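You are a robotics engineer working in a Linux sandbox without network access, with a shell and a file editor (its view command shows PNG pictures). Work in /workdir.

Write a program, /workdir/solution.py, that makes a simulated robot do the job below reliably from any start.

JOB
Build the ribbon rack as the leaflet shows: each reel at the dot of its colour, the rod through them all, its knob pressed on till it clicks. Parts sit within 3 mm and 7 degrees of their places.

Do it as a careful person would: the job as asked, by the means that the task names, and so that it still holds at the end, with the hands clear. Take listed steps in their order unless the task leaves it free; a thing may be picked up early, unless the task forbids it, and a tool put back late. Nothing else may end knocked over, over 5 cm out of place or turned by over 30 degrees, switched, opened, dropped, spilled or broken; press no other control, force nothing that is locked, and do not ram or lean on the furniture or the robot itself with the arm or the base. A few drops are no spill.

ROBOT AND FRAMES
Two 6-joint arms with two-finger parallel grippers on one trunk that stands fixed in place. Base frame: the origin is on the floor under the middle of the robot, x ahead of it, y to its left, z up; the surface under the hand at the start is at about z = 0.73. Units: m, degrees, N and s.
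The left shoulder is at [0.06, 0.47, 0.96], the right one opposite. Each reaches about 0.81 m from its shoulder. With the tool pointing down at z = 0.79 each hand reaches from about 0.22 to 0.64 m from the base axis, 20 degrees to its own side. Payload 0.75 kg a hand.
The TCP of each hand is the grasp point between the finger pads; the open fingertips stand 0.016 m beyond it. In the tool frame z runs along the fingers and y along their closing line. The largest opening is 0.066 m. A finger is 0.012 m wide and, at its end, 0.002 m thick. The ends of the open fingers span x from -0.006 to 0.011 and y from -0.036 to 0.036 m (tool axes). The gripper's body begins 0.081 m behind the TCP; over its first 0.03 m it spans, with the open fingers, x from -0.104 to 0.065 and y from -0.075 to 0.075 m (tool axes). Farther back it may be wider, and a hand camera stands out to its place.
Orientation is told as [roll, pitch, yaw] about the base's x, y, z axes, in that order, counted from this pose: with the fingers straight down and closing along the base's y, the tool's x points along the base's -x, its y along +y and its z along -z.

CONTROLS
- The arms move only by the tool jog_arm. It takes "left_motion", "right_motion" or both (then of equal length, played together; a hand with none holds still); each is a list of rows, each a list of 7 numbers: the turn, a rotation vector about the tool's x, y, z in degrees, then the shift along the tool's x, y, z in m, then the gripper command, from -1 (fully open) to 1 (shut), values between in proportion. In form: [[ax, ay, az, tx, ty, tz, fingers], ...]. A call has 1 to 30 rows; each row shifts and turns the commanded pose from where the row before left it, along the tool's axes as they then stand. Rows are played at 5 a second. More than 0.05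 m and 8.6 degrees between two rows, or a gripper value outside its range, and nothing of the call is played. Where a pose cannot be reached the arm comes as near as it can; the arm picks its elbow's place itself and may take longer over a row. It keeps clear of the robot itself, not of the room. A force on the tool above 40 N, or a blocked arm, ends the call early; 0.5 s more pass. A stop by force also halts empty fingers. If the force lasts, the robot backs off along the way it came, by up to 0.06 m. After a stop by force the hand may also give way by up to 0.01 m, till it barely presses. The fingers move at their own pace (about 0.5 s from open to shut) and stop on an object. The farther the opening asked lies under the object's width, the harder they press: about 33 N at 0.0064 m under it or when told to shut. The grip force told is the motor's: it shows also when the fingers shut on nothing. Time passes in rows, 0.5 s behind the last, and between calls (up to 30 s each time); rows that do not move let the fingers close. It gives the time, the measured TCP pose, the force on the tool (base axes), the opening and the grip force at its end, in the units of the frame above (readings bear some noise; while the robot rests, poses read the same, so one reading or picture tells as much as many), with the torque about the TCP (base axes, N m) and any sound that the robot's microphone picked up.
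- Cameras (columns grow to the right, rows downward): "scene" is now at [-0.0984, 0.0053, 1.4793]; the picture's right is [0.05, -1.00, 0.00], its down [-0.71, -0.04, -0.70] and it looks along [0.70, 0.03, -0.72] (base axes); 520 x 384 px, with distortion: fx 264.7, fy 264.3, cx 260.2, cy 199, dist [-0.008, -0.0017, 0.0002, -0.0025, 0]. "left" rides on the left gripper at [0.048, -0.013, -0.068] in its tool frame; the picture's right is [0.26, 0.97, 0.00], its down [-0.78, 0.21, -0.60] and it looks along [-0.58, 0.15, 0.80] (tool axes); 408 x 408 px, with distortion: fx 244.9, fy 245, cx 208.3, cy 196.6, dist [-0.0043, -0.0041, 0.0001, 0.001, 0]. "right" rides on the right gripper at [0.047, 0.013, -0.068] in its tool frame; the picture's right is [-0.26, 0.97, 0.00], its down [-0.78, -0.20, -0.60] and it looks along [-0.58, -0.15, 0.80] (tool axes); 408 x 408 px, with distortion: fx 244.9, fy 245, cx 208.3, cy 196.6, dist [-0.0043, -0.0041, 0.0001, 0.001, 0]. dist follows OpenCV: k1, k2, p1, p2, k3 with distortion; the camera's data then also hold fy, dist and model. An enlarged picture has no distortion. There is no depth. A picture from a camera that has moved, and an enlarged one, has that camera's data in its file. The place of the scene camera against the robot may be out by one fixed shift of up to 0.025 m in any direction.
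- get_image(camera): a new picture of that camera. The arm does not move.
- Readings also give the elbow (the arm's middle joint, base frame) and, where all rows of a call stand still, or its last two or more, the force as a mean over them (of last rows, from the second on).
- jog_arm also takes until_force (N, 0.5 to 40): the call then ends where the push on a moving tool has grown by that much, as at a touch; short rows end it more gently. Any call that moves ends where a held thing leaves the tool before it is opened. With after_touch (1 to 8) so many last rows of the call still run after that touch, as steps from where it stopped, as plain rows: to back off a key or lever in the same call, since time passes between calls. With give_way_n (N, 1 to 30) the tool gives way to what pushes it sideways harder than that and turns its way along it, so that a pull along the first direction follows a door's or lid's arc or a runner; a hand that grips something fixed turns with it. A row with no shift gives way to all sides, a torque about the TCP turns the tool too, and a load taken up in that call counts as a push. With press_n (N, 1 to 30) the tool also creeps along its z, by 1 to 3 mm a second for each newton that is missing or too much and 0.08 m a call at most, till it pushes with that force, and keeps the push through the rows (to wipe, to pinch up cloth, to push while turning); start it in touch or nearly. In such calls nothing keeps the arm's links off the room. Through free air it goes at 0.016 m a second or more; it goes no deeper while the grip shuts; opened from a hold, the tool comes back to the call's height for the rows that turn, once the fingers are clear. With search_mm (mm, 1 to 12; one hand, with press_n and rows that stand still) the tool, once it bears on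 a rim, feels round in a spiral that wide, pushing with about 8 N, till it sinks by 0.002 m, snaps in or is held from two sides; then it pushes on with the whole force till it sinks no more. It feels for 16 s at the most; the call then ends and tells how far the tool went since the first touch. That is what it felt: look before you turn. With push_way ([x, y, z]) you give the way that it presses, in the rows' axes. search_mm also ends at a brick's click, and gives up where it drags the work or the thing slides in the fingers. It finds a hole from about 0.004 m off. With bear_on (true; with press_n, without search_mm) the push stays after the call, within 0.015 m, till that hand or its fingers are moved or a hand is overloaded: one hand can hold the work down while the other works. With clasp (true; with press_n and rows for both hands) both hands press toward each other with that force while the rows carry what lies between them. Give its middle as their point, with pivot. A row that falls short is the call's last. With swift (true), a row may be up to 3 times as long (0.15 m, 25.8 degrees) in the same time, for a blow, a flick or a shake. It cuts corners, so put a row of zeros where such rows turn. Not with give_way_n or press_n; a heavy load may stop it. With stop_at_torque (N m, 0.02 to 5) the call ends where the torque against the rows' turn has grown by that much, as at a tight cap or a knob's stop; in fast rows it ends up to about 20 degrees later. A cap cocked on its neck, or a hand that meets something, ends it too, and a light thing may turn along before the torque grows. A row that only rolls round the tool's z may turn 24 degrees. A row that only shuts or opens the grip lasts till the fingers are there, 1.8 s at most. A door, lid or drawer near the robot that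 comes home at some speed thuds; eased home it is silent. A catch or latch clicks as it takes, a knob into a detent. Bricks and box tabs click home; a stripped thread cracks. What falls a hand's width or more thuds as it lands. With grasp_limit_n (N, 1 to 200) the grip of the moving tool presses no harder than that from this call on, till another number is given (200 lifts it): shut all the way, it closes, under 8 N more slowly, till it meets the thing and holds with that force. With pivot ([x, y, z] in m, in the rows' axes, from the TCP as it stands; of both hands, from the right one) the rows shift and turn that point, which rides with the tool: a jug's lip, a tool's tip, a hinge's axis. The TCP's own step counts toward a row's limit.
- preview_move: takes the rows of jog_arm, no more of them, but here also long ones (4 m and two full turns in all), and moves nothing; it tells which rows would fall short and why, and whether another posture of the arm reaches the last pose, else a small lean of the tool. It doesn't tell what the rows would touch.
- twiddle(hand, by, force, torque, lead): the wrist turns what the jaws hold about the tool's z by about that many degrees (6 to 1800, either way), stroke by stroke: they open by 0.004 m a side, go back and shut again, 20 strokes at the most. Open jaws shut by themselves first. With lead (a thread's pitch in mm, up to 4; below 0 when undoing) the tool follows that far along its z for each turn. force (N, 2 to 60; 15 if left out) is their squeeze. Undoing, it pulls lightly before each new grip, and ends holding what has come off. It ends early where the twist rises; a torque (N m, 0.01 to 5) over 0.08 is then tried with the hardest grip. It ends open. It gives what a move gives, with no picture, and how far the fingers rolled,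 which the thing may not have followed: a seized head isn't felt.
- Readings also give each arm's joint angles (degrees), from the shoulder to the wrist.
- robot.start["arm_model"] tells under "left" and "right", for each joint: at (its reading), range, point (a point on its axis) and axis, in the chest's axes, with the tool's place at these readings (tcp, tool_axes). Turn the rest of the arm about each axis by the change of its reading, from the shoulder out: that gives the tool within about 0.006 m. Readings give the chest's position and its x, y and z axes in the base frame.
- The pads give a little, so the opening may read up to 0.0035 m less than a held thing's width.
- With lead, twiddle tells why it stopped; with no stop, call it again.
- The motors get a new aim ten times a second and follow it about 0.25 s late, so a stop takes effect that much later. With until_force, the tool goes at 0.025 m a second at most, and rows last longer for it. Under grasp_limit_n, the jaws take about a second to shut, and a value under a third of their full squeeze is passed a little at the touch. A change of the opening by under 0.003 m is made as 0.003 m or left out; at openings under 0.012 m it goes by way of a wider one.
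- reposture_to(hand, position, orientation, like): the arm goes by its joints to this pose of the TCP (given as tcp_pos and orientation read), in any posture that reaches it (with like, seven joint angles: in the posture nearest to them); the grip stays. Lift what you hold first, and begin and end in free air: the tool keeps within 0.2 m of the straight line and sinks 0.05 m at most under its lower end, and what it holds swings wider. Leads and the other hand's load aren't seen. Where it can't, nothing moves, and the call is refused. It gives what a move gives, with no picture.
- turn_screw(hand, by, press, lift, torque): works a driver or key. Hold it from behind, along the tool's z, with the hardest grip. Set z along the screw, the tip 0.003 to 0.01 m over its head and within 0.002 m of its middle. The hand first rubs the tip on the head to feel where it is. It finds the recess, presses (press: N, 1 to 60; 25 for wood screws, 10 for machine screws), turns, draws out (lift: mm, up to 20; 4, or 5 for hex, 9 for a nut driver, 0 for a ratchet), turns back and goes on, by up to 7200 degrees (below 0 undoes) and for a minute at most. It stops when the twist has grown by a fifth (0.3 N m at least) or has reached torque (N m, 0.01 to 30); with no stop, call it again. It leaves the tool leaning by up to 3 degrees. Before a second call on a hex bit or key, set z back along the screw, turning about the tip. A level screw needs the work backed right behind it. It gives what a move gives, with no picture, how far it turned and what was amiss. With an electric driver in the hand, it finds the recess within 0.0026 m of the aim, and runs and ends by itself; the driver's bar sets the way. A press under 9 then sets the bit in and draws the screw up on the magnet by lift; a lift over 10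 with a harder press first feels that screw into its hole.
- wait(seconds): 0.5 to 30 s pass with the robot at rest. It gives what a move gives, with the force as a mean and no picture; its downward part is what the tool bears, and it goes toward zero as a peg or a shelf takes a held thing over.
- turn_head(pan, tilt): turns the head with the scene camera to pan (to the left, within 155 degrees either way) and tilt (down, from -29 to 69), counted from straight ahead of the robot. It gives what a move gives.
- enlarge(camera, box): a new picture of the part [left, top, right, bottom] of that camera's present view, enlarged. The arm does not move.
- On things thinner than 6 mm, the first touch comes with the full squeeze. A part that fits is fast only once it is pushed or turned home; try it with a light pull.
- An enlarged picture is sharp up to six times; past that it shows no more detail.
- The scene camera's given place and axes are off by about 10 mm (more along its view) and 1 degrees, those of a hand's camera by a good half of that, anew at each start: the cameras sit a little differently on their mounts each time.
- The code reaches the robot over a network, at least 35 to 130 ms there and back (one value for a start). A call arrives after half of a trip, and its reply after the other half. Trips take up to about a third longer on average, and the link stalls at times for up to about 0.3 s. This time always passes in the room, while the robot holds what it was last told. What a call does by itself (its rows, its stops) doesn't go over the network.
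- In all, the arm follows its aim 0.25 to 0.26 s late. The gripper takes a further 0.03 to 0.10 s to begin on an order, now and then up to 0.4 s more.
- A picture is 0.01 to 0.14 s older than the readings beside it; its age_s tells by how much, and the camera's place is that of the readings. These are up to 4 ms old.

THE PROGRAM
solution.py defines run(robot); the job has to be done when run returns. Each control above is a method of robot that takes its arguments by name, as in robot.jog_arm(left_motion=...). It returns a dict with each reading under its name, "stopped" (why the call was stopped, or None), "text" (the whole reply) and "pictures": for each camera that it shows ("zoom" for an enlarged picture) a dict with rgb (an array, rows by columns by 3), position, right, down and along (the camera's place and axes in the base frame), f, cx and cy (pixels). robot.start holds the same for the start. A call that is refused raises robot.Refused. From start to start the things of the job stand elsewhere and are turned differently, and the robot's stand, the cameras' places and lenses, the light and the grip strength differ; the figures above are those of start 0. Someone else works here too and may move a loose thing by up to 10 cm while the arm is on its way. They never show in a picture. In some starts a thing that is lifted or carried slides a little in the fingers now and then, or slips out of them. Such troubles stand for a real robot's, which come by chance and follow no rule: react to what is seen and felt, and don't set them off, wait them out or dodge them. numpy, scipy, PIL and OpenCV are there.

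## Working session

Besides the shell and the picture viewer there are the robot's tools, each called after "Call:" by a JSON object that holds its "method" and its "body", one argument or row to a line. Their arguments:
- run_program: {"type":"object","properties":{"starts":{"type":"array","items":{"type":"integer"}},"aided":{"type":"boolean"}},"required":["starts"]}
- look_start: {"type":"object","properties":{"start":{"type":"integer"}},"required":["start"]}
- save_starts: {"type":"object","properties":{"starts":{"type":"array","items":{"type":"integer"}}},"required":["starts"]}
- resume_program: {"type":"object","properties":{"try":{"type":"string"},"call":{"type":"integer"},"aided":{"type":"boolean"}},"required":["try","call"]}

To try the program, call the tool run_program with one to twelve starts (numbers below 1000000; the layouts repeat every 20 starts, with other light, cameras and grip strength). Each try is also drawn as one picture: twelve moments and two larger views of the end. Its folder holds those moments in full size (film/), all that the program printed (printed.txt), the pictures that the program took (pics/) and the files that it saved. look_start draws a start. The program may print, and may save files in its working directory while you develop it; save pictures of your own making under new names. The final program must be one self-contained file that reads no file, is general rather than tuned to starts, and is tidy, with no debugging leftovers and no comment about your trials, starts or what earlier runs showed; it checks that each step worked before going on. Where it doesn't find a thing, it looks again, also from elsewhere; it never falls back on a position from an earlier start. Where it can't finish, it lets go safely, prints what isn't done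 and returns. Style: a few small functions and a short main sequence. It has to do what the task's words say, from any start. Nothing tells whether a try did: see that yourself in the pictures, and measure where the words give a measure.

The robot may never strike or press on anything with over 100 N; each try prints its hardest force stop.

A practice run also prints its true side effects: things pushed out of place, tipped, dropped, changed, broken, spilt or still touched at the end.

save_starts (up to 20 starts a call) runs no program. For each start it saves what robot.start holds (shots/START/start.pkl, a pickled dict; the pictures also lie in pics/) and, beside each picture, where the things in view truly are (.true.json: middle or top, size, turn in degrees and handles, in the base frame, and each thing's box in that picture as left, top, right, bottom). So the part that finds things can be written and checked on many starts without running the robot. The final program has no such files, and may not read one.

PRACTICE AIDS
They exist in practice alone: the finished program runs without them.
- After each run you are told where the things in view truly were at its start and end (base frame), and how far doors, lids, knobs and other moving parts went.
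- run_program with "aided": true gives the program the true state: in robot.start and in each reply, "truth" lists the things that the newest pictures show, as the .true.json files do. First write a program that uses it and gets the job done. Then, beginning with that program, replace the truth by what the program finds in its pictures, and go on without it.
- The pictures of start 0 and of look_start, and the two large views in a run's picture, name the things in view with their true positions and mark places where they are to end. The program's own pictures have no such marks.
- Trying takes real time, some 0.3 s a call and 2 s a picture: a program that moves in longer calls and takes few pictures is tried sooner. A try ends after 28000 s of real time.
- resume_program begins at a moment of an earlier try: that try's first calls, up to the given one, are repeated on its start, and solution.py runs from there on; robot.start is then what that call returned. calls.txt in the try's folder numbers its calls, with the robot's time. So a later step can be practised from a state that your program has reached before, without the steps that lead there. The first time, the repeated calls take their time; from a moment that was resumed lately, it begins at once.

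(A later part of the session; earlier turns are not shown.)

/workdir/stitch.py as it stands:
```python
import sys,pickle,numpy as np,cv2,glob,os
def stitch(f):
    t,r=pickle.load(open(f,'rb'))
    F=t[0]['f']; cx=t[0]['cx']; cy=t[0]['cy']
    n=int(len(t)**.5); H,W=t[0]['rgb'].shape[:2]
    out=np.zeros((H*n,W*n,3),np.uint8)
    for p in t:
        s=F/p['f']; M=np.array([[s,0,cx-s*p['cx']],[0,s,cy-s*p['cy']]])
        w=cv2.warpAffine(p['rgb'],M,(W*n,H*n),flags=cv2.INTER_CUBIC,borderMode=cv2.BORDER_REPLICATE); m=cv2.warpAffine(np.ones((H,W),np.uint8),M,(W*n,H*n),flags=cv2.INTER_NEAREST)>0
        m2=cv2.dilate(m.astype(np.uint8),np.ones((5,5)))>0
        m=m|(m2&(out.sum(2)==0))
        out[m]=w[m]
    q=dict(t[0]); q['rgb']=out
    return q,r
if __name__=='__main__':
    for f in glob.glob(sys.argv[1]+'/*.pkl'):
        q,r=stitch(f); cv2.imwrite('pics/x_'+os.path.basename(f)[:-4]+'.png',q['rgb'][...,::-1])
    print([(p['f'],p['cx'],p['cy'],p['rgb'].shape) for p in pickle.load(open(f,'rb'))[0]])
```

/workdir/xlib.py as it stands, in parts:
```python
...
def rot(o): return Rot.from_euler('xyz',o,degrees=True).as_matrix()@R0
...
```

View /workdir/pics/m1.png

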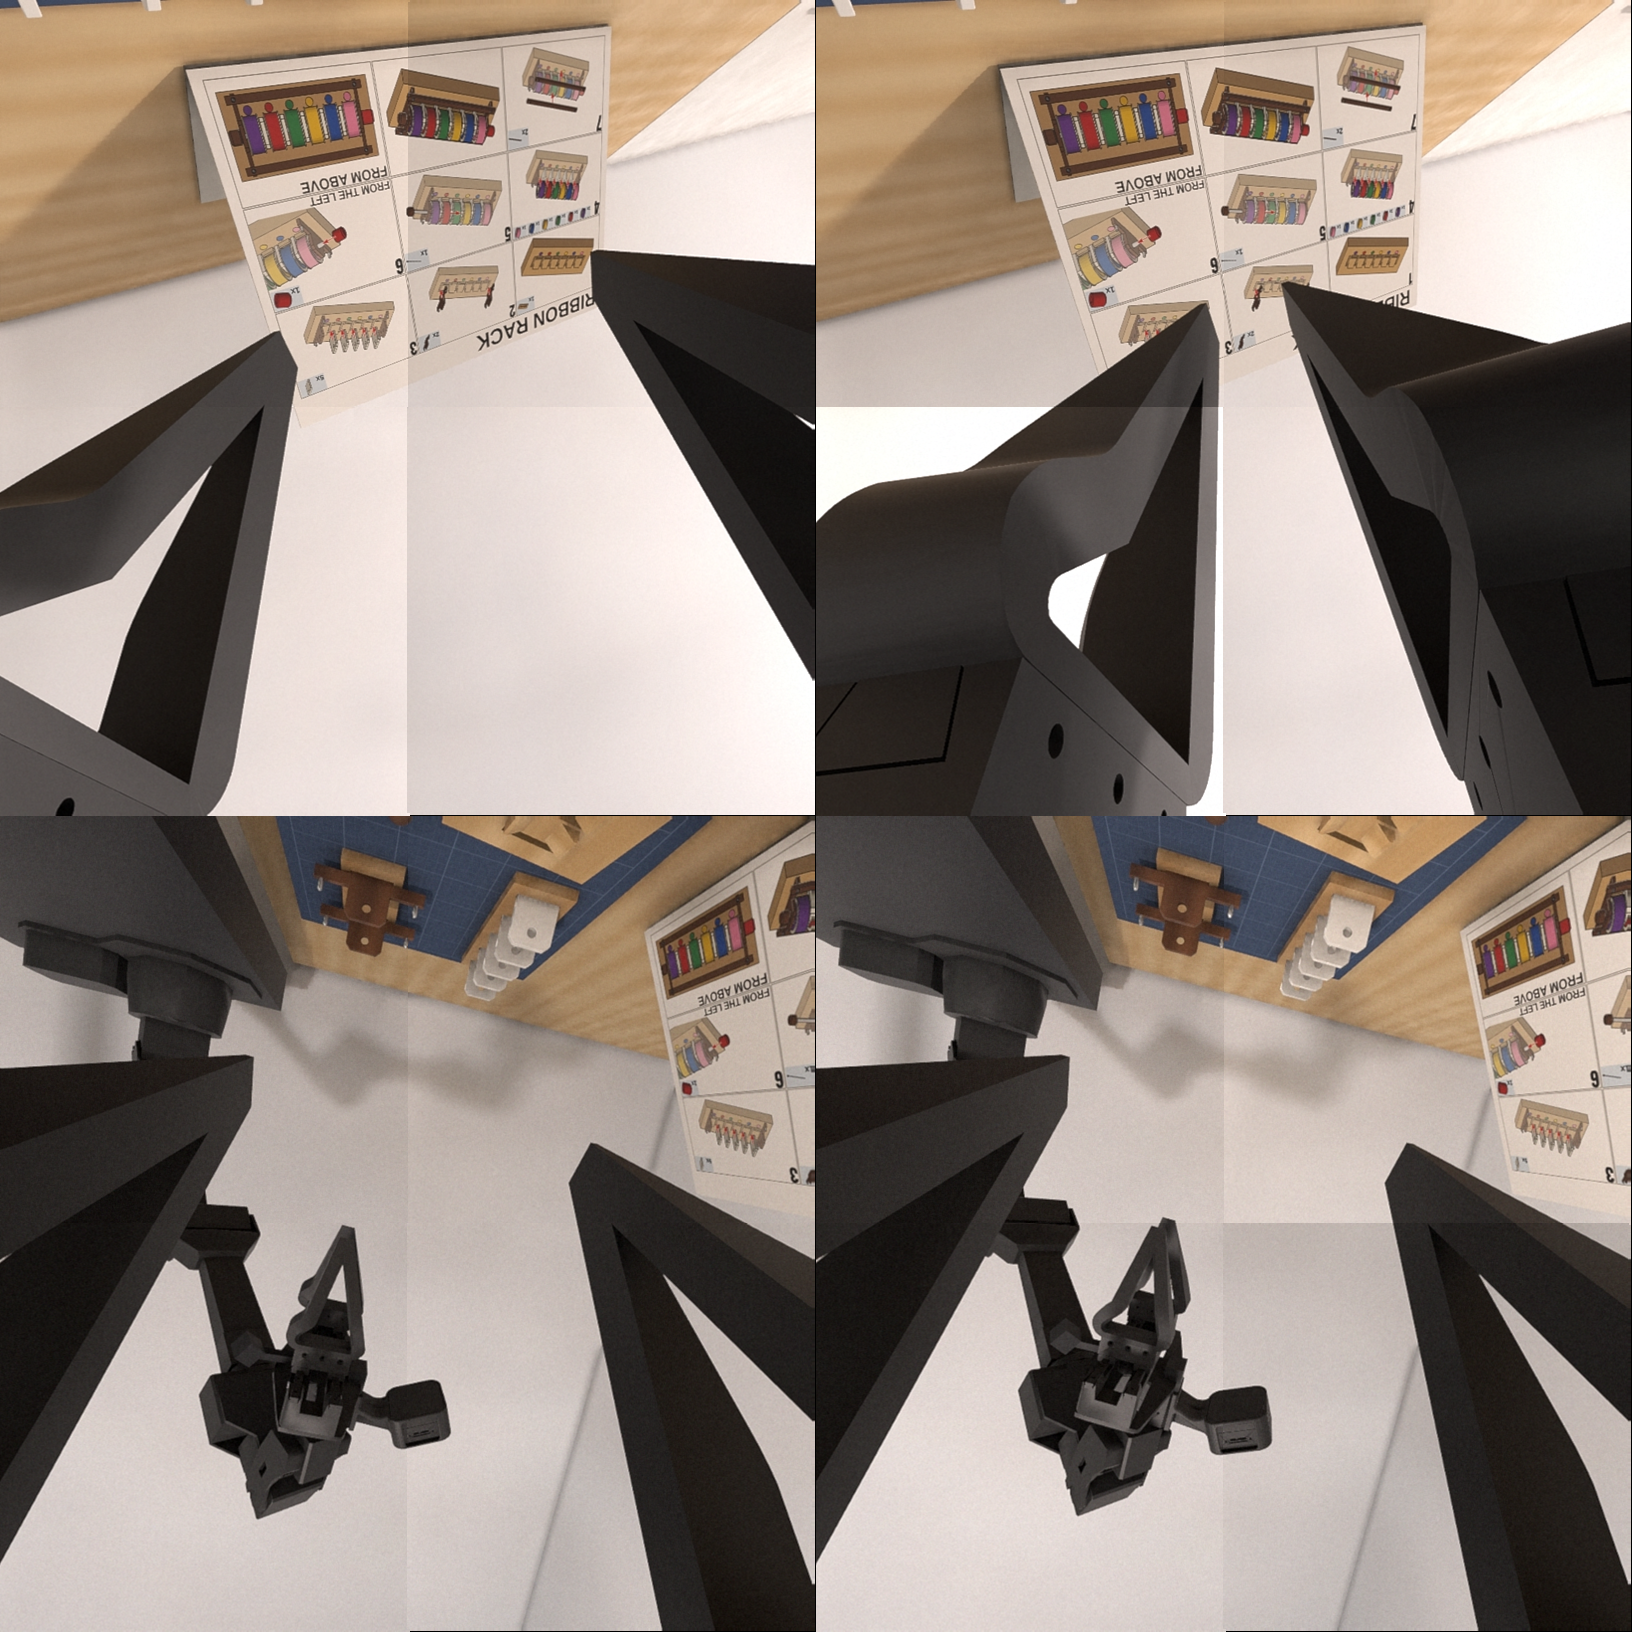

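```bash
cd /workdir; cat > kin0.py <<'EOF'
import numpy as np,pickle,glob
from scipy.spatial.transform import Rotation as Rot
from xlib import rot
def Rz(a): c,s=np.cos(a),np.sin(a); return np.array([[c,-s,0],[s,c,0],[0,0,1]])
def Ry(a): c,s=np.cos(a),np.sin(a); return np.array([[c,0,s],[0,1,0],[-s,0,c]])
def fk(h,q):
    s=1 if h=='right' else -1
    q=np.radians(q)
    R=Rz(s*q[0])@Ry(q[1]); p=np.array([0.06,-0.47*s,0.96])+R@[0.06,0,0.3]
    R=R@Ry(q[3]); p=p+R@[0,0,0.3]
    R=R@Rz(s*q[4])@Ry(q[5])@Rz(s*q[6])
    return p+R@[0,0,0.2],R
for f in sorted(glob.glob('runs/00[67]*/*.pkl')):
    t,r=pickle.load(open(f,'rb'))
    if 'f_' in f and '_0' not in f: continue
    for h in ('left','right'):
        p,R=fk(h,r[h+'_joint angles'])
        d=np.array(r[h+'_tcp_pos'])-p; a=np.degrees(Rot.from_matrix(rot(r[h+'_orientation'])@R.T).as_rotvec())
        Rt=rot(r[h+'_orientation']); c=Rt.T@(t[0]['position']-np.array(r[h+'_tcp_pos']))
        if np.linalg.norm(c)<0.1: print(f[-14:],h,r[h+'_joint angles'],np.round(d*1000,1),np.round(a,2),np.round(c*1000,1))
for s in range(0,20,3):
    r=pickle.load(open(f'shots/{s}/start.pkl','rb'))
    for h in ('left','right'):
        P=r['pictures'][h]; Rt=rot(r[h+'_orientation']); c=Rt.T@(P['position']-np.array(r[h+'_tcp_pos']))
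        print(s,h,np.round(c*1000,1),np.round(Rt.T@P['right'],3),np.round(Rt.T@P['along'],3),P['f'],P['fy'],P['cx'],P['cy'],P['dist'])
    P=r['pictures']['scene']; print(P['position'],P['f'],P['dist'])
EOF
python3 kin0.py; cat runs/007_start4/printed.txt | head -2
```

```text
art4/base1.pkl right [51.8, 49.0, 0.0, 50.6, -8.1, 73.5, 53.4] [-0.3 -0.3  1. ] [ 0.04 -0.04 -0.07] [ 47.8  11.9 -66.1]
art4/base2.pkl right [62.8, 38.8, 0.0, 81.4, -43.1, 49.6, 89.6] [ 0.1 -0.5  0.7] [ 0.04 -0.09  0.03] [ 48.5  12.2 -67.3]
art4/base3.pkl right [34.8, 31.0, 0.0, 95.5, 37.1, 36.6, -72.5] [-0.7 -0.   0.3] [0.01 0.05 0.06] [ 48.5  12.9 -67.4]
art4/base4.pkl left [22.7, 35.1, 0.0, 95.3, 53.3, 49.3, -108.2] [-0.6  0.3  0.4] [-0.05  0.03 -0.  ] [ 48.2 -12.5 -68.1]
tart4/div1.pkl right [22.7, 26.1, 0.0, 93.7, 0.5, 59.2, 21.9] [-0.7  0.3  0. ] [0.02 0.07 0.06] [ 47.8  11.7 -66.8]
tart4/div2.pkl right [-13.4, 32.2, 0.0, 100.6, 43.6, 65.3, -129.5] [-0.2 -0.2  0.6] [ 0.07 -0.03 -0.12] [ 48.6  12.6 -67.7]
tart4/end1.pkl right [35.8, 5.2, 0.0, 126.3, -0.3, 47.6, 36.5] [-0.7 -0.2  0.1] [ 0.05 -0.04  0.  ] [ 47.5  12.2 -67.4]
tart4/end2.pkl right [-13.2, 11.7, 0.0, 140.3, 52.5, 52.5, -145.9] [-0.2 -0.2  0.6] [ 0.05 -0.01 -0.04] [ 48.7  12.7 -67.2]
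art4/knob1.pkl left [52.0, 13.0, 0.0, 124.4, 0.3, 41.5, 51.3] [-0.3  0.1  0.4] [-0.02 -0.07  0.07] [ 47.6 -12.1 -67.3]
art4/knob2.pkl left [34.5, 6.2, 0.0, 150.0, 88.2, 21.2, -129.6] [0.  0.1 0.2] [-0.05 -0.05  0.14] [ 48.7 -12.5 -68.2]
art4/reel1.pkl left [29.4, 8.0, 0.0, 122.3, -0.1, 49.1, 29.6] [-0.4  0.3  0.1] [ 0.03 -0.04 -0.04] [ 47.5 -12.3 -67.7]
art4/reel2.pkl left [-21.1, 16.8, 0.0, 130.7, 45.1, 58.2, -144.9] [-0.3 -0.2  0.5] [ 0.02 -0.03 -0.01] [ 49.1 -12.7 -67.3]
t4/rodhead.pkl right [55.9, 29.5, 0.0, 94.5, 0.2, 55.4, 56.2] [ 0.4 -0.4  0.7] [ 0.01 -0.1  -0.09] [ 47.9  11.9 -67. ]
rt4/rodtip.pkl left [55.7, 29.7, 0.0, 93.7, -0.2, 56.0, 56.3] [-0.1  0.5  0.1] [ 0.01 -0.03  0.01] [ 47.7 -12.  -67.3]
4/f_left_0.pkl left [34.3, -30.3, 0.0, 145.7, 38.9, 5.6, -33.3] [-0.6  0.3 -0. ] [-0.09 -0.01 -0.02] [ 47.8 -12.3 -68.4]
/f_right_0.pkl right [39.0, -23.0, 0.0, 144.2, -49.8, 1.7, 58.5] [-0.6 -0.1  0. ] [ 0.03 -0.03  0.02] [ 48.1  12.  -68.2]
_start4/o1.pkl left [14.7, -2.7, 0.0, 125.1, 70.3, 63.0, -113.5] [-0.4  0.2  0.3] [ 0.01 -0.04  0.  ] [ 48.  -12.7 -68.3]
_start4/o2.pkl left [14.7, -2.7, 0.0, 125.0, 70.3, 63.0, -113.5] [-0.6  0.2 -0.1] [ 0.03  0.06 -0.1 ] [ 48.1 -12.8 -68.4]
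0 left [ 46.8 -12.4 -67.6] [ 0.257  0.966 -0.   ] [-0.576  0.153  0.803] 244.9 245.0 208.3 196.6 [-0.0043 -0.0041  0.0001  0.001   0.    ]
0 right [ 48.3  12.9 -67.4] [-0.255  0.967  0.001] [-0.578 -0.153  0.802] 244.9 245.0 208.3 196.6 [-0.0043 -0.0041  0.0001  0.001   0.    ]
[-0.0984  0.0053  1.4793] 264.7 [-0.008  -0.0017  0.0002 -0.0025  0.    ]
3 left [ 48.2 -13.  -67.8] [ 0.256  0.967 -0.001] [-0.576  0.154  0.803] 244.9 245.0 208.3 196.6 [-0.0043 -0.0041  0.0001  0.001   0.    ]
3 right [ 46.6  12.4 -67.3] [-0.256  0.967 -0.001] [-0.576 -0.152  0.803] 244.9 245.0 208.3 196.6 [-0.0043 -0.0041  0.0001  0.001   0.    ]
[-0.1212 -0.0156  1.4553] 271.4 [-0.008  -0.0017  0.0002 -0.0025  0.    ]
6 left [ 47.  -11.9 -68. ] [ 0.257  0.967 -0.   ] [-0.578  0.154  0.802] 244.9 245.0 208.3 196.6 [-0.0043 -0.0041  0.0001  0.001   0.    ]
6 right [ 48.   12.5 -67.3] [-0.257  0.966  0.   ] [-0.578 -0.154  0.802] 244.9 245.0 208.3 196.6 [-0.0043 -0.0041  0.0001  0.001   0.    ]
[-0.1017 -0.0055  1.4748] 287.1 [-0.008  -0.0017  0.0002 -0.0025  0.    ]
9 left [ 48.3 -13.5 -67.6] [0.255 0.967 0.001] [-0.577  0.152  0.802] 244.9 245.0 208.3 196.6 [-0.0043 -0.0041  0.0001  0.001   0.    ]
9 right [ 46.7  12.7 -67.3] [-0.256  0.967  0.001] [-0.577 -0.154  0.802] 244.9 245.0 208.3 196.6 [-0.0043 -0.0041  0.0001  0.001   0.    ]
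[-0.1169  0.0047  1.458 ] 260.9 [-0.008  -0.0017  0.0002 -0.0025  0.    ]
12 left [ 47.8 -12.5 -68. ] [ 0.255  0.967 -0.   ] [-0.576  0.152  0.804] 244.9 245.0 208.3 196.6 [-0.0043 -0.0041  0.0001  0.001   0.    ]
12 right [ 47.4  12.1 -67.5] [-0.257  0.966  0.001] [-0.576 -0.154  0.803] 244.9 245.0 208.3 196.6 [-0.0043 -0.0041  0.0001  0.001   0.    ]
[-0.1159 -0.0055  1.4589] 229.1 [-0.008  -0.0017  0.0002 -0.0025  0.    ]
15 left [ 48.2 -13.2 -67.8] [0.258 0.966 0.001] [-0.578  0.153  0.802] 244.9 245.0 208.3 196.6 [-0.0043 -0.0041  0.0001  0.001   0.    ]
15 right [ 47.1  12.9 -67.6] [-0.255  0.967  0.   ] [-0.578 -0.153  0.801] 244.9 245.0 208.3 196.6 [-0.0043 -0.0041  0.0001  0.001   0.    ]
[-0.1092 -0.0022  1.4656] 252.3 [-0.008  -0.0017  0.0002 -0.0025  0.    ]
18 left [ 47.  -13.  -67.7] [ 0.253  0.967 -0.001] [-0.577  0.152  0.802] 244.9 245.0 208.3 196.6 [-0.0043 -0.0041  0.0001  0.001   0.    ]
18 right [ 47.8  13.3 -67.2] [-0.259  0.966 -0.001] [-0.576 -0.154  0.803] 244.9 245.0 208.3 196.6 [-0.0043 -0.0041  0.0001  0.001   0.    ]
[-0.1182  0.0094  1.4572] 277.2 [-0.008  -0.0017  0.0002 -0.0025  0.    ]
l t 3.5 [0.3373, 0.2656, 1.0215] [-12.6, -59.3, -23.8] F [0.6, -1.6, 0.4] op 0.0659 None []
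r t 6.9 [0.3454, -0.2441, 0.998] [12.3, -57.0, 22.9] F [0.5, 1.1, 0.6] op 0.0659 None []
```

```bash
mkdir -p /workdir/src; cd /workdir/src; cat > a_head.py <<'EOF'
"""Builds the ribbon rack: ends, dividers, reels, rod, knob and rails, in the leaflet's order.

The arms' own readings are too coarse for the fits, so every grasp and placement is steered by
eye: 3-D models of the mat, the parts and the fingers are fitted to the edges in the pictures.
Lengths are in millimetres and angles in degrees, except where the robot's controls are called.
"""
import cv2
import numpy as np
from scipy.spatial import ConvexHull
from scipy.spatial.transform import Rotation

X, Y, Z = np.eye(3)


# ---------------------------------------------------------------- poses

def pose(at=(0, 0, 0), turn=(0, 0, 0)):
    """A 4 x 4 pose from a position and a rotation vector."""
    T = np.eye(4)
    T[:3, :3] = cv2.Rodrigues(np.radians(np.array(turn, float)))[0]
    T[:3, 3] = at
    return T


def turned(axis, angle):
    return pose(turn=np.asarray(axis) * angle)


def inverse(T):
    out = np.eye(4)
    out[:3, :3] = T[:3, :3].T
    out[:3, 3] = -T[:3, :3].T @ T[:3, 3]
    return out


def carry(T, points):
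    return np.asarray(points, float) @ T[:3, :3].T + T[:3, 3]


def twist(T):
    """Position and rotation vector of a pose, as six numbers."""
    return np.r_[T[:3, 3], Rotation.from_matrix(T[:3, :3]).as_rotvec(degrees=True)]


def unit(v):
    return v / np.maximum(np.linalg.norm(v, axis=-1, keepdims=True), 1e-9)


EOF
cat > b_shapes.py <<'EOF'
# ---------------------------------------------------------------- shapes

PAINTS = {
    'unknown': (128, 128, 128), 'mat': (72, 88, 122), 'wood': (225, 178, 120), 'slot': (85, 60, 35),
    'white': (220, 210, 200), 'brown': (135, 82, 55), 'steel': (205, 200, 200), 'black': (42, 38, 38),
    'hole': (128, 128, 128), 'dot': (128, 128, 128), 'red': (205, 52, 48), 'pink': (235, 145, 185),
    'yellow': (230, 180, 50), 'green': (55, 140, 80), 'blue': (45, 85, 175), 'purple': (125, 68, 165),
}
PAINT_NAMES = list(PAINTS)
PAINT_RGB = np.array(list(PAINTS.values()), float)
UNKNOWN, MAT, HOLE, DOT = (PAINT_NAMES.index(n) for n in ('unknown', 'mat', 'hole', 'dot'))


class Solid:
    """A convex piece of one colour, with points along its edges."""

    def __init__(self, corners, paint, spacing=1.5):
        corners = np.array(corners, float)
        hull = ConvexHull(corners)
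        self.paint = PAINT_NAMES.index(paint)
        self.corners = corners[hull.vertices]
        self.planes = hull.equations[np.unique(hull.equations.round(4) + 0.0, axis=0, return_index=True)[1]]
        self.middle = (corners.min(0) + corners.max(0)) / 2
        self.radius = np.linalg.norm(corners - self.middle, axis=1).max()
        edges = []
        for i, face in enumerate(hull.simplices):
            for k, j in enumerate(hull.neighbors[i]):
                first, second = hull.equations[i, :3], hull.equations[j, :3]
                if j < i or first @ second > 0.9999:
                    continue
                a, b = corners[np.delete(face, k)]
                length = np.linalg.norm(b - a)
                if length > 0.5:
                    n = int(np.ceil(length / spacing))
                    points = a + np.outer((np.arange(n) + 0.5) / n, b - a)
                    edges.append(np.c_[points, np.tile(np.r_[(b - a) / length, first, second], (n, 1))])
        self.edges = np.vstack(edges)

    def hit(self, eye, rays):
        """Distances along the rays to the solid, and the faces that they meet."""
        slope = rays @ self.planes[:, :3].T
        with np.errstate(divide='ignore', invalid='ignore'):
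            t = -(self.planes[:, :3] @ eye + self.planes[:, 3]) / slope
        entries = np.where(slope < 0, t, -np.inf)
        face = entries.argmax(1)
        near = entries[np.arange(len(rays)), face]
        far = np.where(slope >= 0, t, np.inf).min(1)
        return np.where((near < far) & (near > 0), near, np.inf), face


def box(xs, ys, zs, paint, spacing=1.5):
    return Solid([(x, y, z) for x in xs for y in ys for z in zs], paint, spacing)


def prism(outline, ys, paint):
    """An outline in x and z, drawn out along y."""
    return Solid([(x, y, z) for x, z in outline for y in ys], paint)


def lathe(profile, paint, axis='y', at=(0, 0, 0), sides=32):
    """A round piece from (place along the axis, radius) pairs."""
    a = (np.arange(sides) + 0.5) * 2 * np.pi / sides
    grow = 2 / (1 + np.cos(np.pi / sides))
    points = np.vstack([np.c_[r * grow * np.cos(a), np.full(sides, s), r * grow * np.sin(a)] for s, r in profile])
    return Solid((points if axis == 'y' else points[:, [0, 2, 1]]) + at, paint)


class Body:
    """A rigid thing that rides on its parent."""

    def __init__(self, name, solids=(), parent=None, local=None):
        self.name, self.parent = name, parent
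        self.local = np.eye(4) if local is None else local
        self.shape(solids)

    def shape(self, solids):
        self.solids = list(solids)
        drawn = [s.edges for s in self.solids if s.paint != UNKNOWN]
        self.edges = np.vstack(drawn) if drawn else np.zeros((0, 12))
        self.middles = np.array([s.middle for s in self.solids]).reshape(-1, 3)
        self.radii = np.array([s.radius for s in self.solids])

    @property
    def world(self):
        return self.local if self.parent is None else self.parent.world @ self.local

    def within(self, other):
        return inverse(other.world) @ self.world

    def ride_on(self, parent):
        self.local, self.parent = self.within(parent), parent

    def rides_on(self, other):
        return self is other or (self.parent is not None and self.parent.rides_on(other))


EOF
cat > d_vision.py <<'EOF'
# ---------------------------------------------------------------- fitting the shapes to pictures

class View:
    """One picture, freed of distortion, and the camera body that took it."""

    def __init__(self, picture, camera):
        self.camera = camera
        self.f, self.centre = picture['f'], np.array([picture['cx'], picture['cy']])
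        rgb = np.ascontiguousarray(picture['rgb'])
        if 'dist' in picture:
            lens = np.array([[self.f, 0, self.centre[0]], [0, picture['fy'], self.centre[1]], [0, 0, 1]])
            ideal = lens.copy()
            ideal[1, 1] = self.f
            maps = cv2.initUndistortRectifyMap(lens, np.array(picture['dist'], float), None, ideal,
                                               rgb.shape[1::-1], cv2.CV_32FC1)
            rgb = cv2.remap(rgb, *maps, cv2.INTER_CUBIC, borderMode=cv2.BORDER_REPLICATE)
        self.rgb = rgb.astype(np.float32)
        self.size = np.array(rgb.shape[1::-1])

    def project(self, points):
        """Pixels of points given in the camera's frame."""
        return self.f * points[..., :2] / np.maximum(points[..., 2:], 1e-3) + self.centre

    def inside(self, pixels, margin=2):
        return ((pixels > margin) & (pixels < self.size - 1 - margin)).all(-1)

    def colours(self, pixels):
        flat = pixels.reshape(len(pixels), -1, 2).astype(np.float32)
        found = cv2.remap(self.rgb, flat[..., 0], flat[..., 1], cv2.INTER_LINEAR, borderMode=cv2.BORDER_REPLICATE)
        return found.reshape(pixels.shape[:-1] + (3,))

    def cast(self, bodies, pixels):
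        """Distance, paint, face normal and body number of what the model shows at these pixels."""
        rays = unit(np.c_[(pixels - self.centre) / self.f, np.ones(len(pixels))])
        depth = np.full(len(rays), np.inf)
        paint, owner = np.full(len(rays), UNKNOWN), np.full(len(rays), -1)
        normal = np.zeros((len(rays), 3))
        for number, body in enumerate(bodies):
            if not body.solids:
                continue
            T = self.camera.within(body)
            eye, local = T[:3, 3], rays @ T[:3, :3].T
            offsets = body.middles - eye
            grazing = (offsets ** 2).sum(1) - body.radii ** 2
            near = offsets @ local.T > np.where(grazing > 0, np.sqrt(np.abs(grazing)), -np.inf)[:, None]
            for solid, mask in zip(body.solids, near):
                which = np.flatnonzero(mask)
                if len(which):
                    t, face = solid.hit(eye, local[which])
                    closer = t < depth[which]
                    which = which[closer]
                    depth[which], paint[which], owner[which] = t[closer], solid.paint, number
                    normal[which] = solid.planes[face[closer], :3] @ T[:3, :3]
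        return depth, paint, normal, owner


class Marks:
    """The points on the model's edges that a view should show, and where the picture has them."""

    def __init__(self, view, bodies, wanted, gap=4):
        self.view, self.bodies = view, bodies
        rows = np.vstack([self.candidates(n, body, gap) for n, body in enumerate(bodies) if body in wanted])
        owner, point, pixel, across, distance, line = (rows[:, 0].astype(int), rows[:, 1:4], rows[:, 4:6],
                                                      rows[:, 6:8], rows[:, 8], rows[:, 9] > 0)
        probes = pixel + across * np.array([0, -0.5, 0.5, -2.2, 2.2])[:, None, None]
        depth, paint, normal, _ = (a.reshape((5, len(rows)) + a.shape[1:])
                                   for a in view.cast(bodies, probes.reshape(-1, 2)))
        seen = (depth[:3].max(0) > distance - 0.6) & (depth[0] > distance - 0.6)
        steady = (paint[1] == paint[3]) & (paint[2] == paint[4]) & (paint[1:3] != UNKNOWN).all(0)
        crease = (paint[1] == paint[2]) & ((normal[1] * normal[2]).sum(1) < 0.8)
        shows = np.where(line, (paint == MAT).all(0), (paint[1] != paint[2]) | crease)
        keep = seen & steady & shows
        self.owner, self.point, self.across, self.line = owner[keep], point[keep], across[keep], line[keep]
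        self.sides = paint[1:3, keep]
        self.plain = ~self.line & (crease[keep] | np.isin(self.sides, (HOLE, DOT)).any(0))

    def candidates(self, number, body, gap):
        T = body.within(self.view.camera)
        sight = inverse(T)[:3, 3] - body.edges[:, :3]
        first, second = body.edges[:, 6:9], body.edges[:, 9:12]
        faces = (first * sight).sum(1) > 0, (second * sight).sum(1) > 0
        bend = (first * second).sum(1)
        edges = body.edges[(faces[0] != faces[1]) | (faces[0] & faces[1] & ((bend < 0.8) | (bend > 0.9999)))]
        at = carry(T, edges[:, :3])
        pixel = self.view.project(at)
        along = self.view.project(at + edges[:, 3:6] @ T[:3, :3].T * 0.1) - pixel
        across = unit(along[:, ::-1] * (1, -1))
        long_enough = np.linalg.norm(along, axis=1) * at[:, 2] / self.view.f > 0.025
        rows = np.c_[np.full(len(at), number), edges[:, :3], pixel, across, np.linalg.norm(at, axis=1),
                     (edges[:, 6:9] * edges[:, 9:12]).sum(1) > 0.9999]
        rows = rows[self.view.inside(pixel, 4) & (at[:, 2] > 15) & long_enough]
        cell = np.floor(rows[:, 4:6] / (gap * (1 + rows[:, 9:10]))) @ (1, 4096)
        return rows[np.unique(cell * 64 + np.floor(np.abs(rows[:, 6]) * 3), return_index=True)[1]]

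    def in_camera(self):
        frames = np.array([body.within(self.view.camera) for body in self.bodies])[self.owner]
        return np.einsum('nij,nj->ni', frames[:, :3, :3], self.point) + frames[:, :3, 3]

    def search(self, reach):
        """Looks up to `reach` pixels to both sides of each point for an edge of the expected colours."""
        pixel = self.view.project(self.in_camera())
        steps = np.arange(-2 * reach - 6, 2 * reach + 7) / 2
        line = pixel[:, None] + steps[:, None] * self.across[:, None]
        along = self.across[:, None, ::-1] * (1, -1)
        rgb = sum(self.view.colours(line + k * along) for k in (-1.2, 0, 1.2)) / 3
        log = np.log(rgb + 25)
        before, after = (log[:, 1:-11] + log[:, 3:-9]) / 2, (log[:, 9:-3] + log[:, 11:-1]) / 2
        expected = np.log(PAINT_RGB[self.sides[1]] + 25) - np.log(PAINT_RGB[self.sides[0]] + 25)
        way = unit(expected - 0.75 * expected.mean(1, keepdims=True))
        change = after - before
        score = np.einsum('nsc,nc->ns', change, way)
        score -= 0.5 * np.linalg.norm(hue(change) - hue(way)[:, None] * score[..., None], axis=2)
        slope = np.abs(np.einsum('nsc,nc->ns', rgb[:, 7:-5] - rgb[:, 5:-7], unit(
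            change[np.arange(len(score)), score.argmax(1)])))
        plain_slope = np.linalg.norm(rgb[:, 7:-5] - rgb[:, 5:-7], axis=2)
        ridge = (log[:, 6:-6] - np.maximum(before, after)).mean(2) * 6
        score = np.where(self.plain[:, None], np.linalg.norm(log[:, 8:-4] - log[:, 4:-8], axis=2) * 0.6, score)
        score = np.where(self.line[:, None], ridge, score)
        slope = np.where(self.plain[:, None], plain_slope, slope)
        slope = np.where(self.line[:, None], (2 * log[:, 6:-6] - before - after).mean(2), slope)
        steps = steps[6:-6]
        rows = np.arange(len(score))
        best = (score * (1 - 0.3 * (steps / reach) ** 2)).argmax(1)
        strength = score[rows, best]
        close = np.abs(np.arange(len(steps)) - best[:, None]) <= 3
        peak = np.where(close, slope, -np.inf).argmax(1)
        inner = np.clip(peak, 1, len(steps) - 2)
        a, b, c = (slope[rows, inner + k] for k in (-1, 0, 1))
        shift = steps[inner] + 0.5 * np.clip((a - c) / np.minimum(2 * (a - 2 * b + c), -1e-6), -1, 1)
        self.found = pixel + shift[:, None] * self.across
        self.weight = np.clip((strength - 0.06) / 0.15, 0, 1) * (peak == inner)
        self.weight *= np.where(self.plain, 0.4 * (reach <= 4), 1) * self.view.inside(self.found)

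    def misses(self):
        return ((self.view.project(self.in_camera()) - self.found) * self.across).sum(1)

    def slopes(self, free):
        """How each miss changes as each free body shifts and turns in its own frame."""
        at = self.in_camera()
        pull = np.c_[self.across, -(self.across * at[:, :2]).sum(1) / at[:, 2]] * self.view.f / at[:, 2:]
        blocks = []
        for body in free:
            T = body.within(self.view.camera)
            sign = np.array([b.rides_on(body) for b in self.bodies])[self.owner] * 1.0
            sign -= self.view.camera.rides_on(body)
            blocks.append(sign[:, None] * np.c_[pull @ T[:3, :3],
                                                np.radians(np.cross(at - T[:3, 3], pull) @ T[:3, :3])])
        return np.hstack(blocks)


def hue(log):
    return log - log.mean(-1, keepdims=True)


class Fit:
    """Moves the free bodies, each within its given spread, till the model's edges lie on the pictures'."""

    def __init__(self, views, bodies, free, wanted=None, reaches=(12, 7, 4, 3)):
        self.free = list(free)
        start = [body.local.copy() for body in free]
        firmness = 1 / np.maximum(np.concatenate(list(free.values())), 1e-3) ** 2
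        for reach in reaches:
            self.marks = [Marks(view, bodies, wanted or bodies, 6 if reach > 4 else 4) for view in views]
            self.marks = [m for m in self.marks if len(m.owner)]
            for m in self.marks:
                m.search(reach)
            for scale in np.array([0.6, 0.35, 0.2, 0.15]) * reach:
                matrix = np.diag(firmness)
                vector = firmness * np.concatenate([twist(inverse(s) @ b.local) for s, b in zip(start, free)])
                for m in self.marks:
                    miss, slopes = m.misses(), m.slopes(self.free)
                    weight = m.weight / (1 + (miss / scale) ** 2) ** 2 / max(1, scale) ** 2
                    matrix += slopes.T @ (slopes * weight[:, None])
                    vector += slopes.T @ (miss * weight)
                for body, step in zip(free, -np.linalg.solve(matrix, vector).reshape(-1, 6)):
                    body.local = body.local @ pose(step[:3], step[3:])
        self.covariance = np.linalg.inv(matrix)

    def agreement(self, *bodies):
        """The share of these bodies' edge points that the pictures bear out, and their number."""
        good = total = 0
        for m in self.marks:
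            mine = np.isin(m.owner, [n for n, b in enumerate(m.bodies) if b in bodies or not bodies]) & ~m.plain
            good += (mine & (m.weight > 0.3) & (np.abs(m.misses()) < 1.2)).sum()
            total += mine.sum()
        return good / max(total, 1), total

    def spread(self, body):
        k = 6 * self.free.index(body)
        return np.sqrt(np.diag(self.covariance)[k:k + 6])


EOF
cd ..; cat > dev.py <<'EOF'
import sys,pickle,glob,os
for f in ['a_head','b_shapes','d_vision']: exec(open('/workdir/src/'+f+'.py').read())
from stitch import stitch
def campose(p):
    T=np.eye(4); R=np.c_[p['right'],p['down'],p['along']]; u,_,v=np.linalg.svd(R); T[:3,:3]=u@v; T[:3,3]=np.array(p['position'])*1000; return T
def overlay(m,sc=1,found=True):
    im=cv2.resize(m.view.rgb.astype(np.uint8),None,fx=sc,fy=sc,interpolation=cv2.INTER_CUBIC)
    px=m.view.project(m.in_camera())
    ok=(m.weight>0.1)&(np.abs(m.misses())<1.2) if hasattr(m,'found') else np.ones(len(px),bool)
    for p,g in zip(px,ok):
        cv2.circle(im,tuple(np.round(((p+0.5)*sc-0.5)*16).astype(int)),14,(0,255,0) if g else (255,0,255),-1,cv2.LINE_AA,4)
    return im
def save(name,ims,cols=2):
    h=max(i.shape[0] for i in ims); w=max(i.shape[1] for i in ims); rows=(len(ims)+cols-1)//cols
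    M=np.zeros((h*rows,w*cols,3),np.uint8)
    for k,i in enumerate(ims): M[(k//cols)*h:(k//cols)*h+i.shape[0],(k%cols)*w:(k%cols)*w+i.shape[1]]=i
    cv2.imwrite(name,M[...,::-1])
np.set_printoptions(precision=2,suppress=True,linewidth=170)
EOF
cat > t1.py <<'EOF'
from dev import *
# rectify hand views onto the mat plane with the read pose, to see the errors
ims=[]
for n in ['div1','end1','rodhead','rodtip','knob1','reel1']:
    q,r=stitch(f'runs/006_start4/{n}.pkl'); T=campose(q); v=View(q,Body('c',local=T))
    c=T[:3,3]; xs=np.round(c[0]/10)*10+np.arange(250,-50,-0.5); ys=np.round(c[1]/10)*10+np.arange(150,-150,-0.5)
    P=np.stack([*np.meshgrid(xs,ys,indexing='ij'),np.full((600,600),739.)],-1)
    im=v.colours(v.project(carry(inverse(T),P))).astype(np.uint8)
    for i,x in enumerate(xs):
        if x%50==0: cv2.putText(im,str(int(x)),(0,i),0,0.4,(0,255,0)); im[i,::8]=(0,255,0)
    for i,x in enumerate(ys):
        if x%50==0: cv2.putText(im,str(int(x)),(i,12),0,0.4,(0,255,0)); im[::8,i]=(0,255,0)
    ims.append(im)
save('pics/m1.png',ims,3)
EOF
python3 t1.py
```

```text
(no output)
```

View /workdir/pics/m1.png

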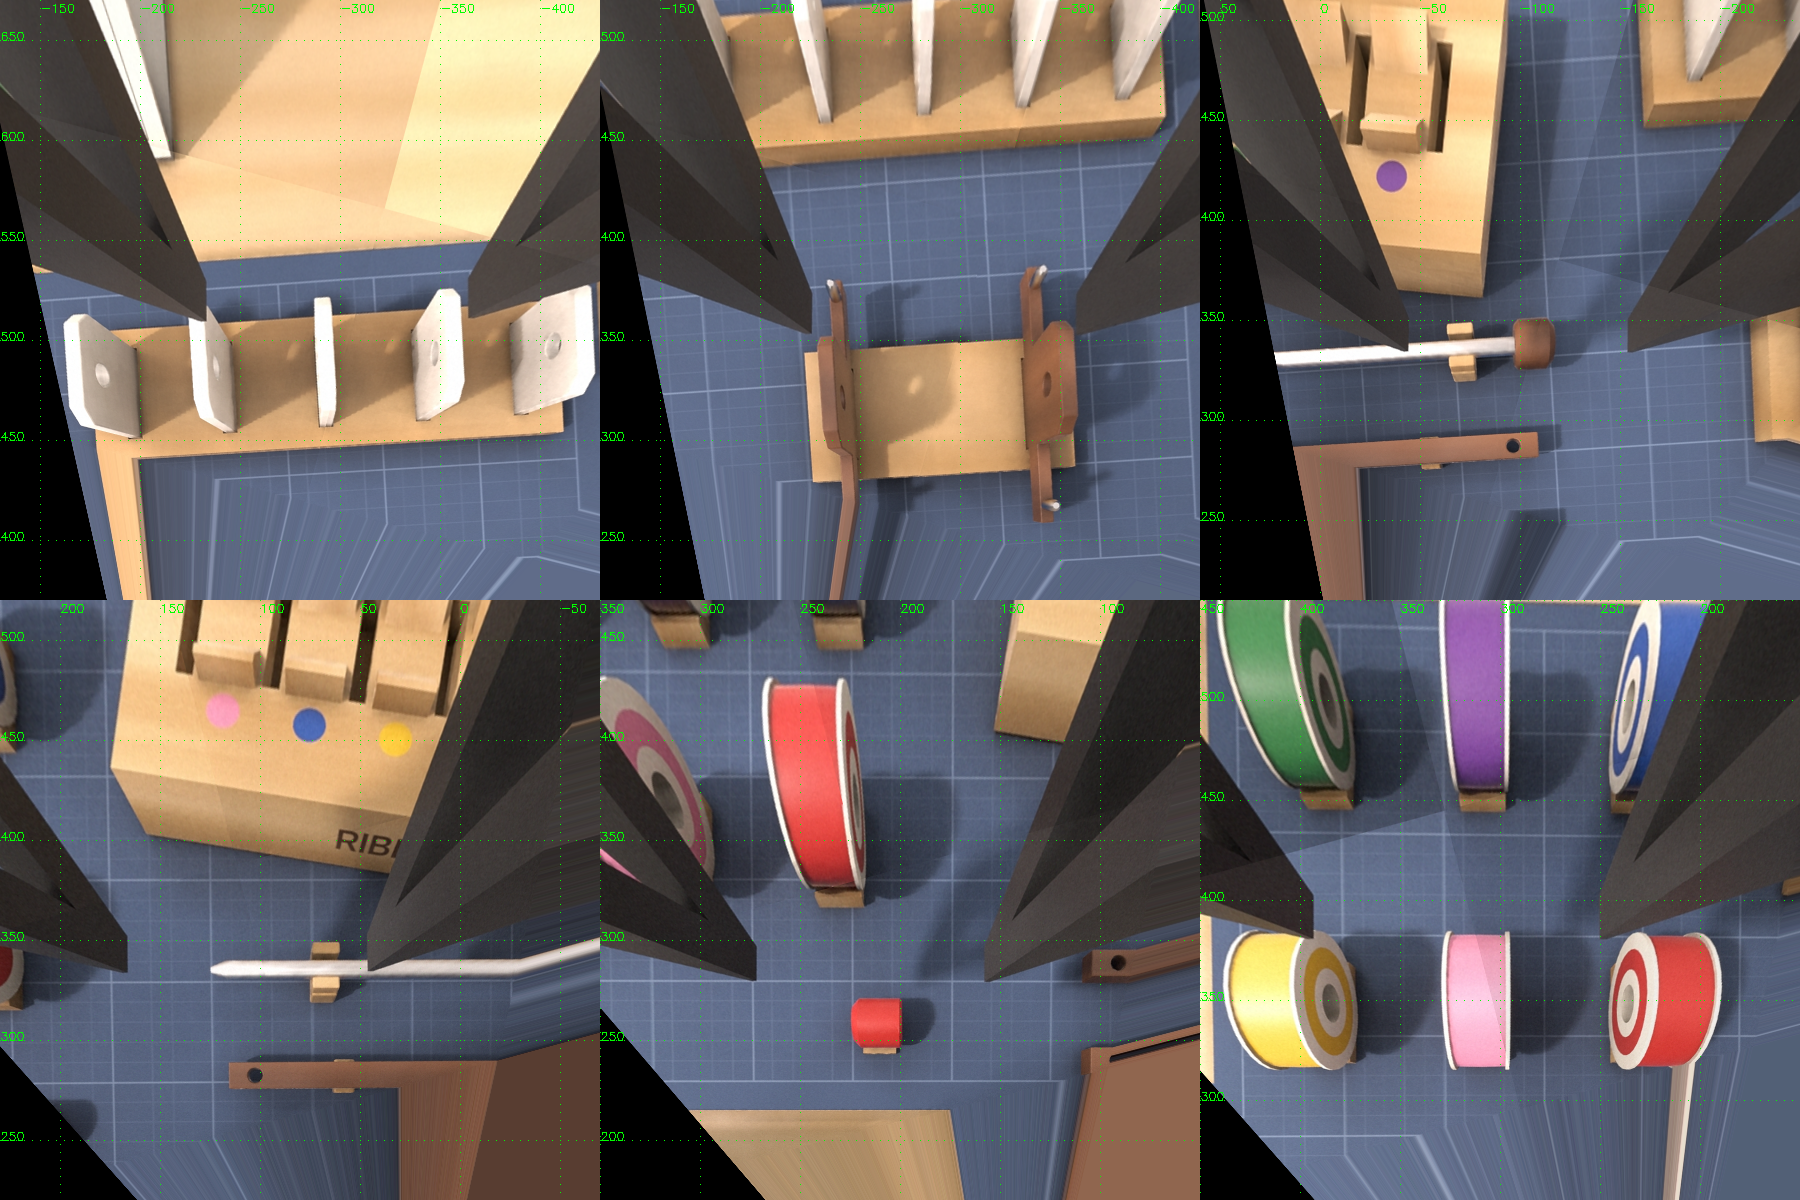

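```bash
cd /workdir; cat > calib.py <<'EOF'
from dev import *
import json
from scipy.spatial import cKDTree
P=dict(matx=165,maty=440,board=9,dhx=95,dhy=-297,dhw=30,dhl=112,dhh=12,ehx=-70,ehy=-295,ehw=30,ehl=61,ehh=12,
 pw=22,ph=54,pc=6,pcz=6,hz=36,hr=4.5,a0=14,a1=24,al=58,pinx=52,pinr=2.2,pinz=36,pint=33,
 bw=62,bl=125,bh=30,sl=22.7,sw=3.7,pitch=33,dotx=-36,dotr=6,
 rr=28,rw=12,fl=1.5,rib=26.5,ro=21,ri=12,rh=5.5,rx0=-38,rx1=87,ry=305,rz=28.3,
 rodx=-50,rodz=16,rodr=4,tip=122,cone=113,tipr=1.5,h0=-104,h1=-122,hdr=11,hc=3,hcr=2.5,
 railx=-97,railx2=-144,railz=7,rl=114,rhy=99,rhr=3.2,kx=-120,ky=205,kz=13,kr=11,kl=11,kc=4,kcr=3)
if os.path.exists('P.json'): P.update(json.load(open('P.json')))
def lines(segs,spacing=3.01):
    out=[]
    for a,b in segs:
        a,b=np.array(a,float),np.array(b,float); L=np.linalg.norm(b-a); n=int(L/spacing)
        out.append(np.c_[a+np.outer((np.arange(n)+.5)/n,b-a),np.tile(np.r_[(b-a)/L,Z,Z],(n,1))])
    return np.vstack(out)
def shapes(P):
    g=type('g',(),P); S={}; sp=1.507
    S['table']=[box((-900,900),(-900,900),(-30,-g.board),'wood',500)]
    S['mat']=[box((-g.matx,g.matx),(-g.maty,g.maty),(-.8,0),'mat',3.01),box((-g.matx,g.matx),(-g.maty,g.maty),(-g.board,-.8),'wood',3.01),
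      box((g.dhx-g.dhw,g.dhx+g.dhw),(g.dhy-g.dhl,g.dhy+g.dhl),(0,g.dhh),'wood',sp),box((g.ehx-g.ehw,g.ehx+g.ehw),(g.ehy-g.ehl,g.ehy+g.ehl),(0,g.ehh),'wood',sp)]
    def plate(p): return [prism([(-g.pw,0),(g.pw,0),(g.pw,g.ph-g.pcz),(g.pw-g.pc,g.ph),(g.pc-g.pw,g.ph),(-g.pw,g.ph-g.pcz)],(-3,3),p),lathe([(-3.05,g.hr),(3.05,g.hr)],'hole',at=(0,0,g.hz))]
    S['div']=plate('white')
    S['end']=plate('brown')+[box((-g.al,g.al),(-3,3),(g.a0,g.a1),'brown',sp)]+[lathe([(g.a1,g.pinr),(g.pint,g.pinr),(g.pinz,1)],'steel','z',(s*g.pinx,0,0),16) for s in (-1,1)]
    S['base']=[box((-g.bw,g.bw),(-g.bl,g.bl),(0,g.bh),'wood',sp)]+[box((-g.sl,g.sl),(k*g.pitch-g.sw,k*g.pitch+g.sw),(g.bh-.1,g.bh+.05),'slot',sp) for k in range(-3,4)]
    for k,c in enumerate(['purple','red','green','yellow','blue','pink']):
        y=(k-2.5)*g.pitch
        S['base']+=[lathe([(g.bh-.1,g.dotr),(g.bh+.05,g.dotr)],c,'z',(g.dotx,y,0))]+[prism([(s*10,g.bh),(s*27,g.bh),(s*24,g.bh+9.5)],(y-10.5,y+10.5),'wood') for s in (-1,1)]
        S[c]=[lathe([(s*g.rw,g.rr),(s*(g.rw-g.fl),g.rr)],'white') for s in (-1,1)]+[lathe([(-g.rw+g.fl,g.rib),(g.rw-g.fl,g.rib)],c),lathe([(-g.rw-.04,g.ro),(g.rw+.04,g.ro)],c),lathe([(-g.rw-.08,g.ri),(g.rw+.08,g.ri)],'white'),lathe([(-g.rw-.12,g.rh),(g.rw+.12,g.rh)],'hole')]
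    S['rod']=[lathe([(g.h0,g.rodr),(g.cone,g.rodr),(g.tip,g.tipr)],'steel',sides=24),lathe([(g.h1,g.hdr-g.hcr),(g.h1+g.hc,g.hdr),(g.h0-g.hc,g.hdr),(g.h0,g.hdr-g.hcr)],'brown')]
    S['rail']=[box((-6,6),(-g.rl,g.rl),(0,8),'brown',sp)]+[lathe([(-.05,g.rhr),(8.05,g.rhr)],'black','z',(0,s*g.rhy,0),24) for s in (-1,1)]
    S['knob']=[lathe([(-g.kl,g.kr-1),(-g.kl+1,g.kr),(g.kl-g.kc,g.kr),(g.kl,g.kr-g.kcr)],'red')]
    return S
def build(P,S=None):
    g=type('g',(),P); S=S or shapes(P)
    mat=Body('mat',S['mat'])
    mat.edges=np.vstack([mat.edges,lines([((x,-425,0),(x,425,0)) for x in range(-150,151,50)]+[((-150,y,0),(150,y,0)) for y in range(-425,426,50)])])
    B=[Body('table',S['table'],mat),mat,Body('base',S['base'],mat,pose((63,22,0),(0,0,-9)))]
    B+=[Body('div%d'%k,S['div'],mat,pose((g.dhx,g.dhy+48*(k-2),0))) for k in range(5)]+[Body('end%d'%k,S['end'],mat,pose((g.ehx,g.ehy+90*k-45,0))) for k in range(2)]
    B+=[Body(c,S[c],mat,pose(((g.rx0,g.rx1)[k//3],g.ry+75*(k%3-1),g.rz))) for k,c in enumerate(['red','pink','yellow','blue','purple','green'])]
    B+=[Body('rod',S['rod'],mat,pose((g.rodx,0,g.rodz))),Body('rail0',S['rail'],mat,pose((g.railx,0,g.railz))),Body('rail1',S['rail'],mat,pose((g.railx2,0,g.railz))),Body('knob',S['knob'],mat,pose((g.kx,g.ky,g.kz)))]
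    return B
names=['base1','base2','base3','base4','div1','div2','end1','end2','rodhead','rodtip','knob1','knob2','reel1','reel2']
def load():
    views={}
    for n in names:
        q,r=stitch(f'runs/006_start4/{n}.pkl')
        views[n]=View(q,Body(n,local=pose((-380,-3,-739))@campose(q)))
    return views
if __name__=='__main__':
    import time
    B=build(P); views=load(); ims=[]
    for n,v in views.items():
        t=time.time(); T0=v.camera.local.copy(); best=None
        for yaw in (0,-3,3):
          for dx in (0,-6,6):
            c=T0[:3,3]; v.camera.local=pose(c+[dx,0,0])@turned(Z,yaw)@pose(-c)@T0
            f=Fit([v],B,{v.camera:[8,8,8,3,3,3]},B[1:],(30,20,12,7,4))
            a=f.agreement()
            if best is None or a[0]>best[0][0]: best=a,v.camera.local.copy(),overlay(f.marks[0])
        v.camera.local=best[1]
        print(n,best[0],v.camera.local[:3,3]-T0[:3,3],twist(v.camera.local@inverse(T0))[3:],time.time()-t); ims.append(cv2.resize(best[2][:500],None,fx=.6,fy=.6,interpolation=cv2.INTER_AREA))
    pickle.dump({n:v.camera.local for n,v in views.items()},open('cams.pkl','wb'))
    save('pics/m1.png',ims,4)
EOF
python3 calib.py
```

```text
base1 (np.float64(0.431858407079646), np.int64(1130)) [-3.33  0.7   5.52] [ 0.1   0.65 -3.46] 2.178583860397339
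base2 (np.float64(0.4443155452436195), np.int64(862)) [-3.76 -1.04  4.03] [ 1.13  1.05 -3.12] 2.2297728061676025
base3 (np.float64(0.35185185185185186), np.int64(1728)) [ 2.2  -6.34  4.86] [ 0.95  2.38 -2.57] 3.2727205753326416
base4 (np.float64(0.31320049813200496), np.int64(1606)) [2.88 2.95 2.36] [-2.09 -0.15 -0.01] 3.133373975753784
div1 (np.float64(0.5163329820864068), np.int64(949)) [-1.76 -3.39  9.47] [ 1.26  0.59 -3.33] 2.027528762817383
div2 (np.float64(0.40147058823529413), np.int64(1360)) [ 5.19 -6.51  5.86] [ 1.14  2.38 -2.3 ] 3.2210166454315186
end1 (np.float64(0.4829210836277974), np.int64(1698)) [-0.01 -2.44  9.22] [ 0.87  1.13 -3.77] 2.9022085666656494
end2 (np.float64(0.4431137724550898), np.int64(1503)) [ 5.59 -6.68  5.94] [ 0.93  2.3  -2.52] 3.5015292167663574
rodhead (np.float64(0.41774110366168127), np.int64(1939)) [ 0.06 -2.64 10.22] [ 0.5   1.27 -3.66] 3.2602312564849854
rodtip (np.float64(0.28706199460916443), np.int64(2226)) [6.03 2.23 0.65] [ 0.59  1.73 -0.32] 3.6893975734710693
knob1 (np.float64(0.4022346368715084), np.int64(2506)) [2.98 4.22 1.77] [-0.15  1.09 -0.05] 3.4963724613189697
knob2 (np.float64(0.41033254156769594), np.int64(1684)) [3.13 1.21 3.73] [-0.91  0.29  0.47] 3.2489233016967773
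reel1 (np.float64(0.532093023255814), np.int64(2150)) [4.3  3.19 2.41] [-1.06  1.36 -0.12] 3.2607319355010986
reel2 (np.float64(0.16505894962486603), np.int64(1866)) [ 2.56 13.05  2.37] [-2.51 -0.77  0.51] 3.736704111099243
```

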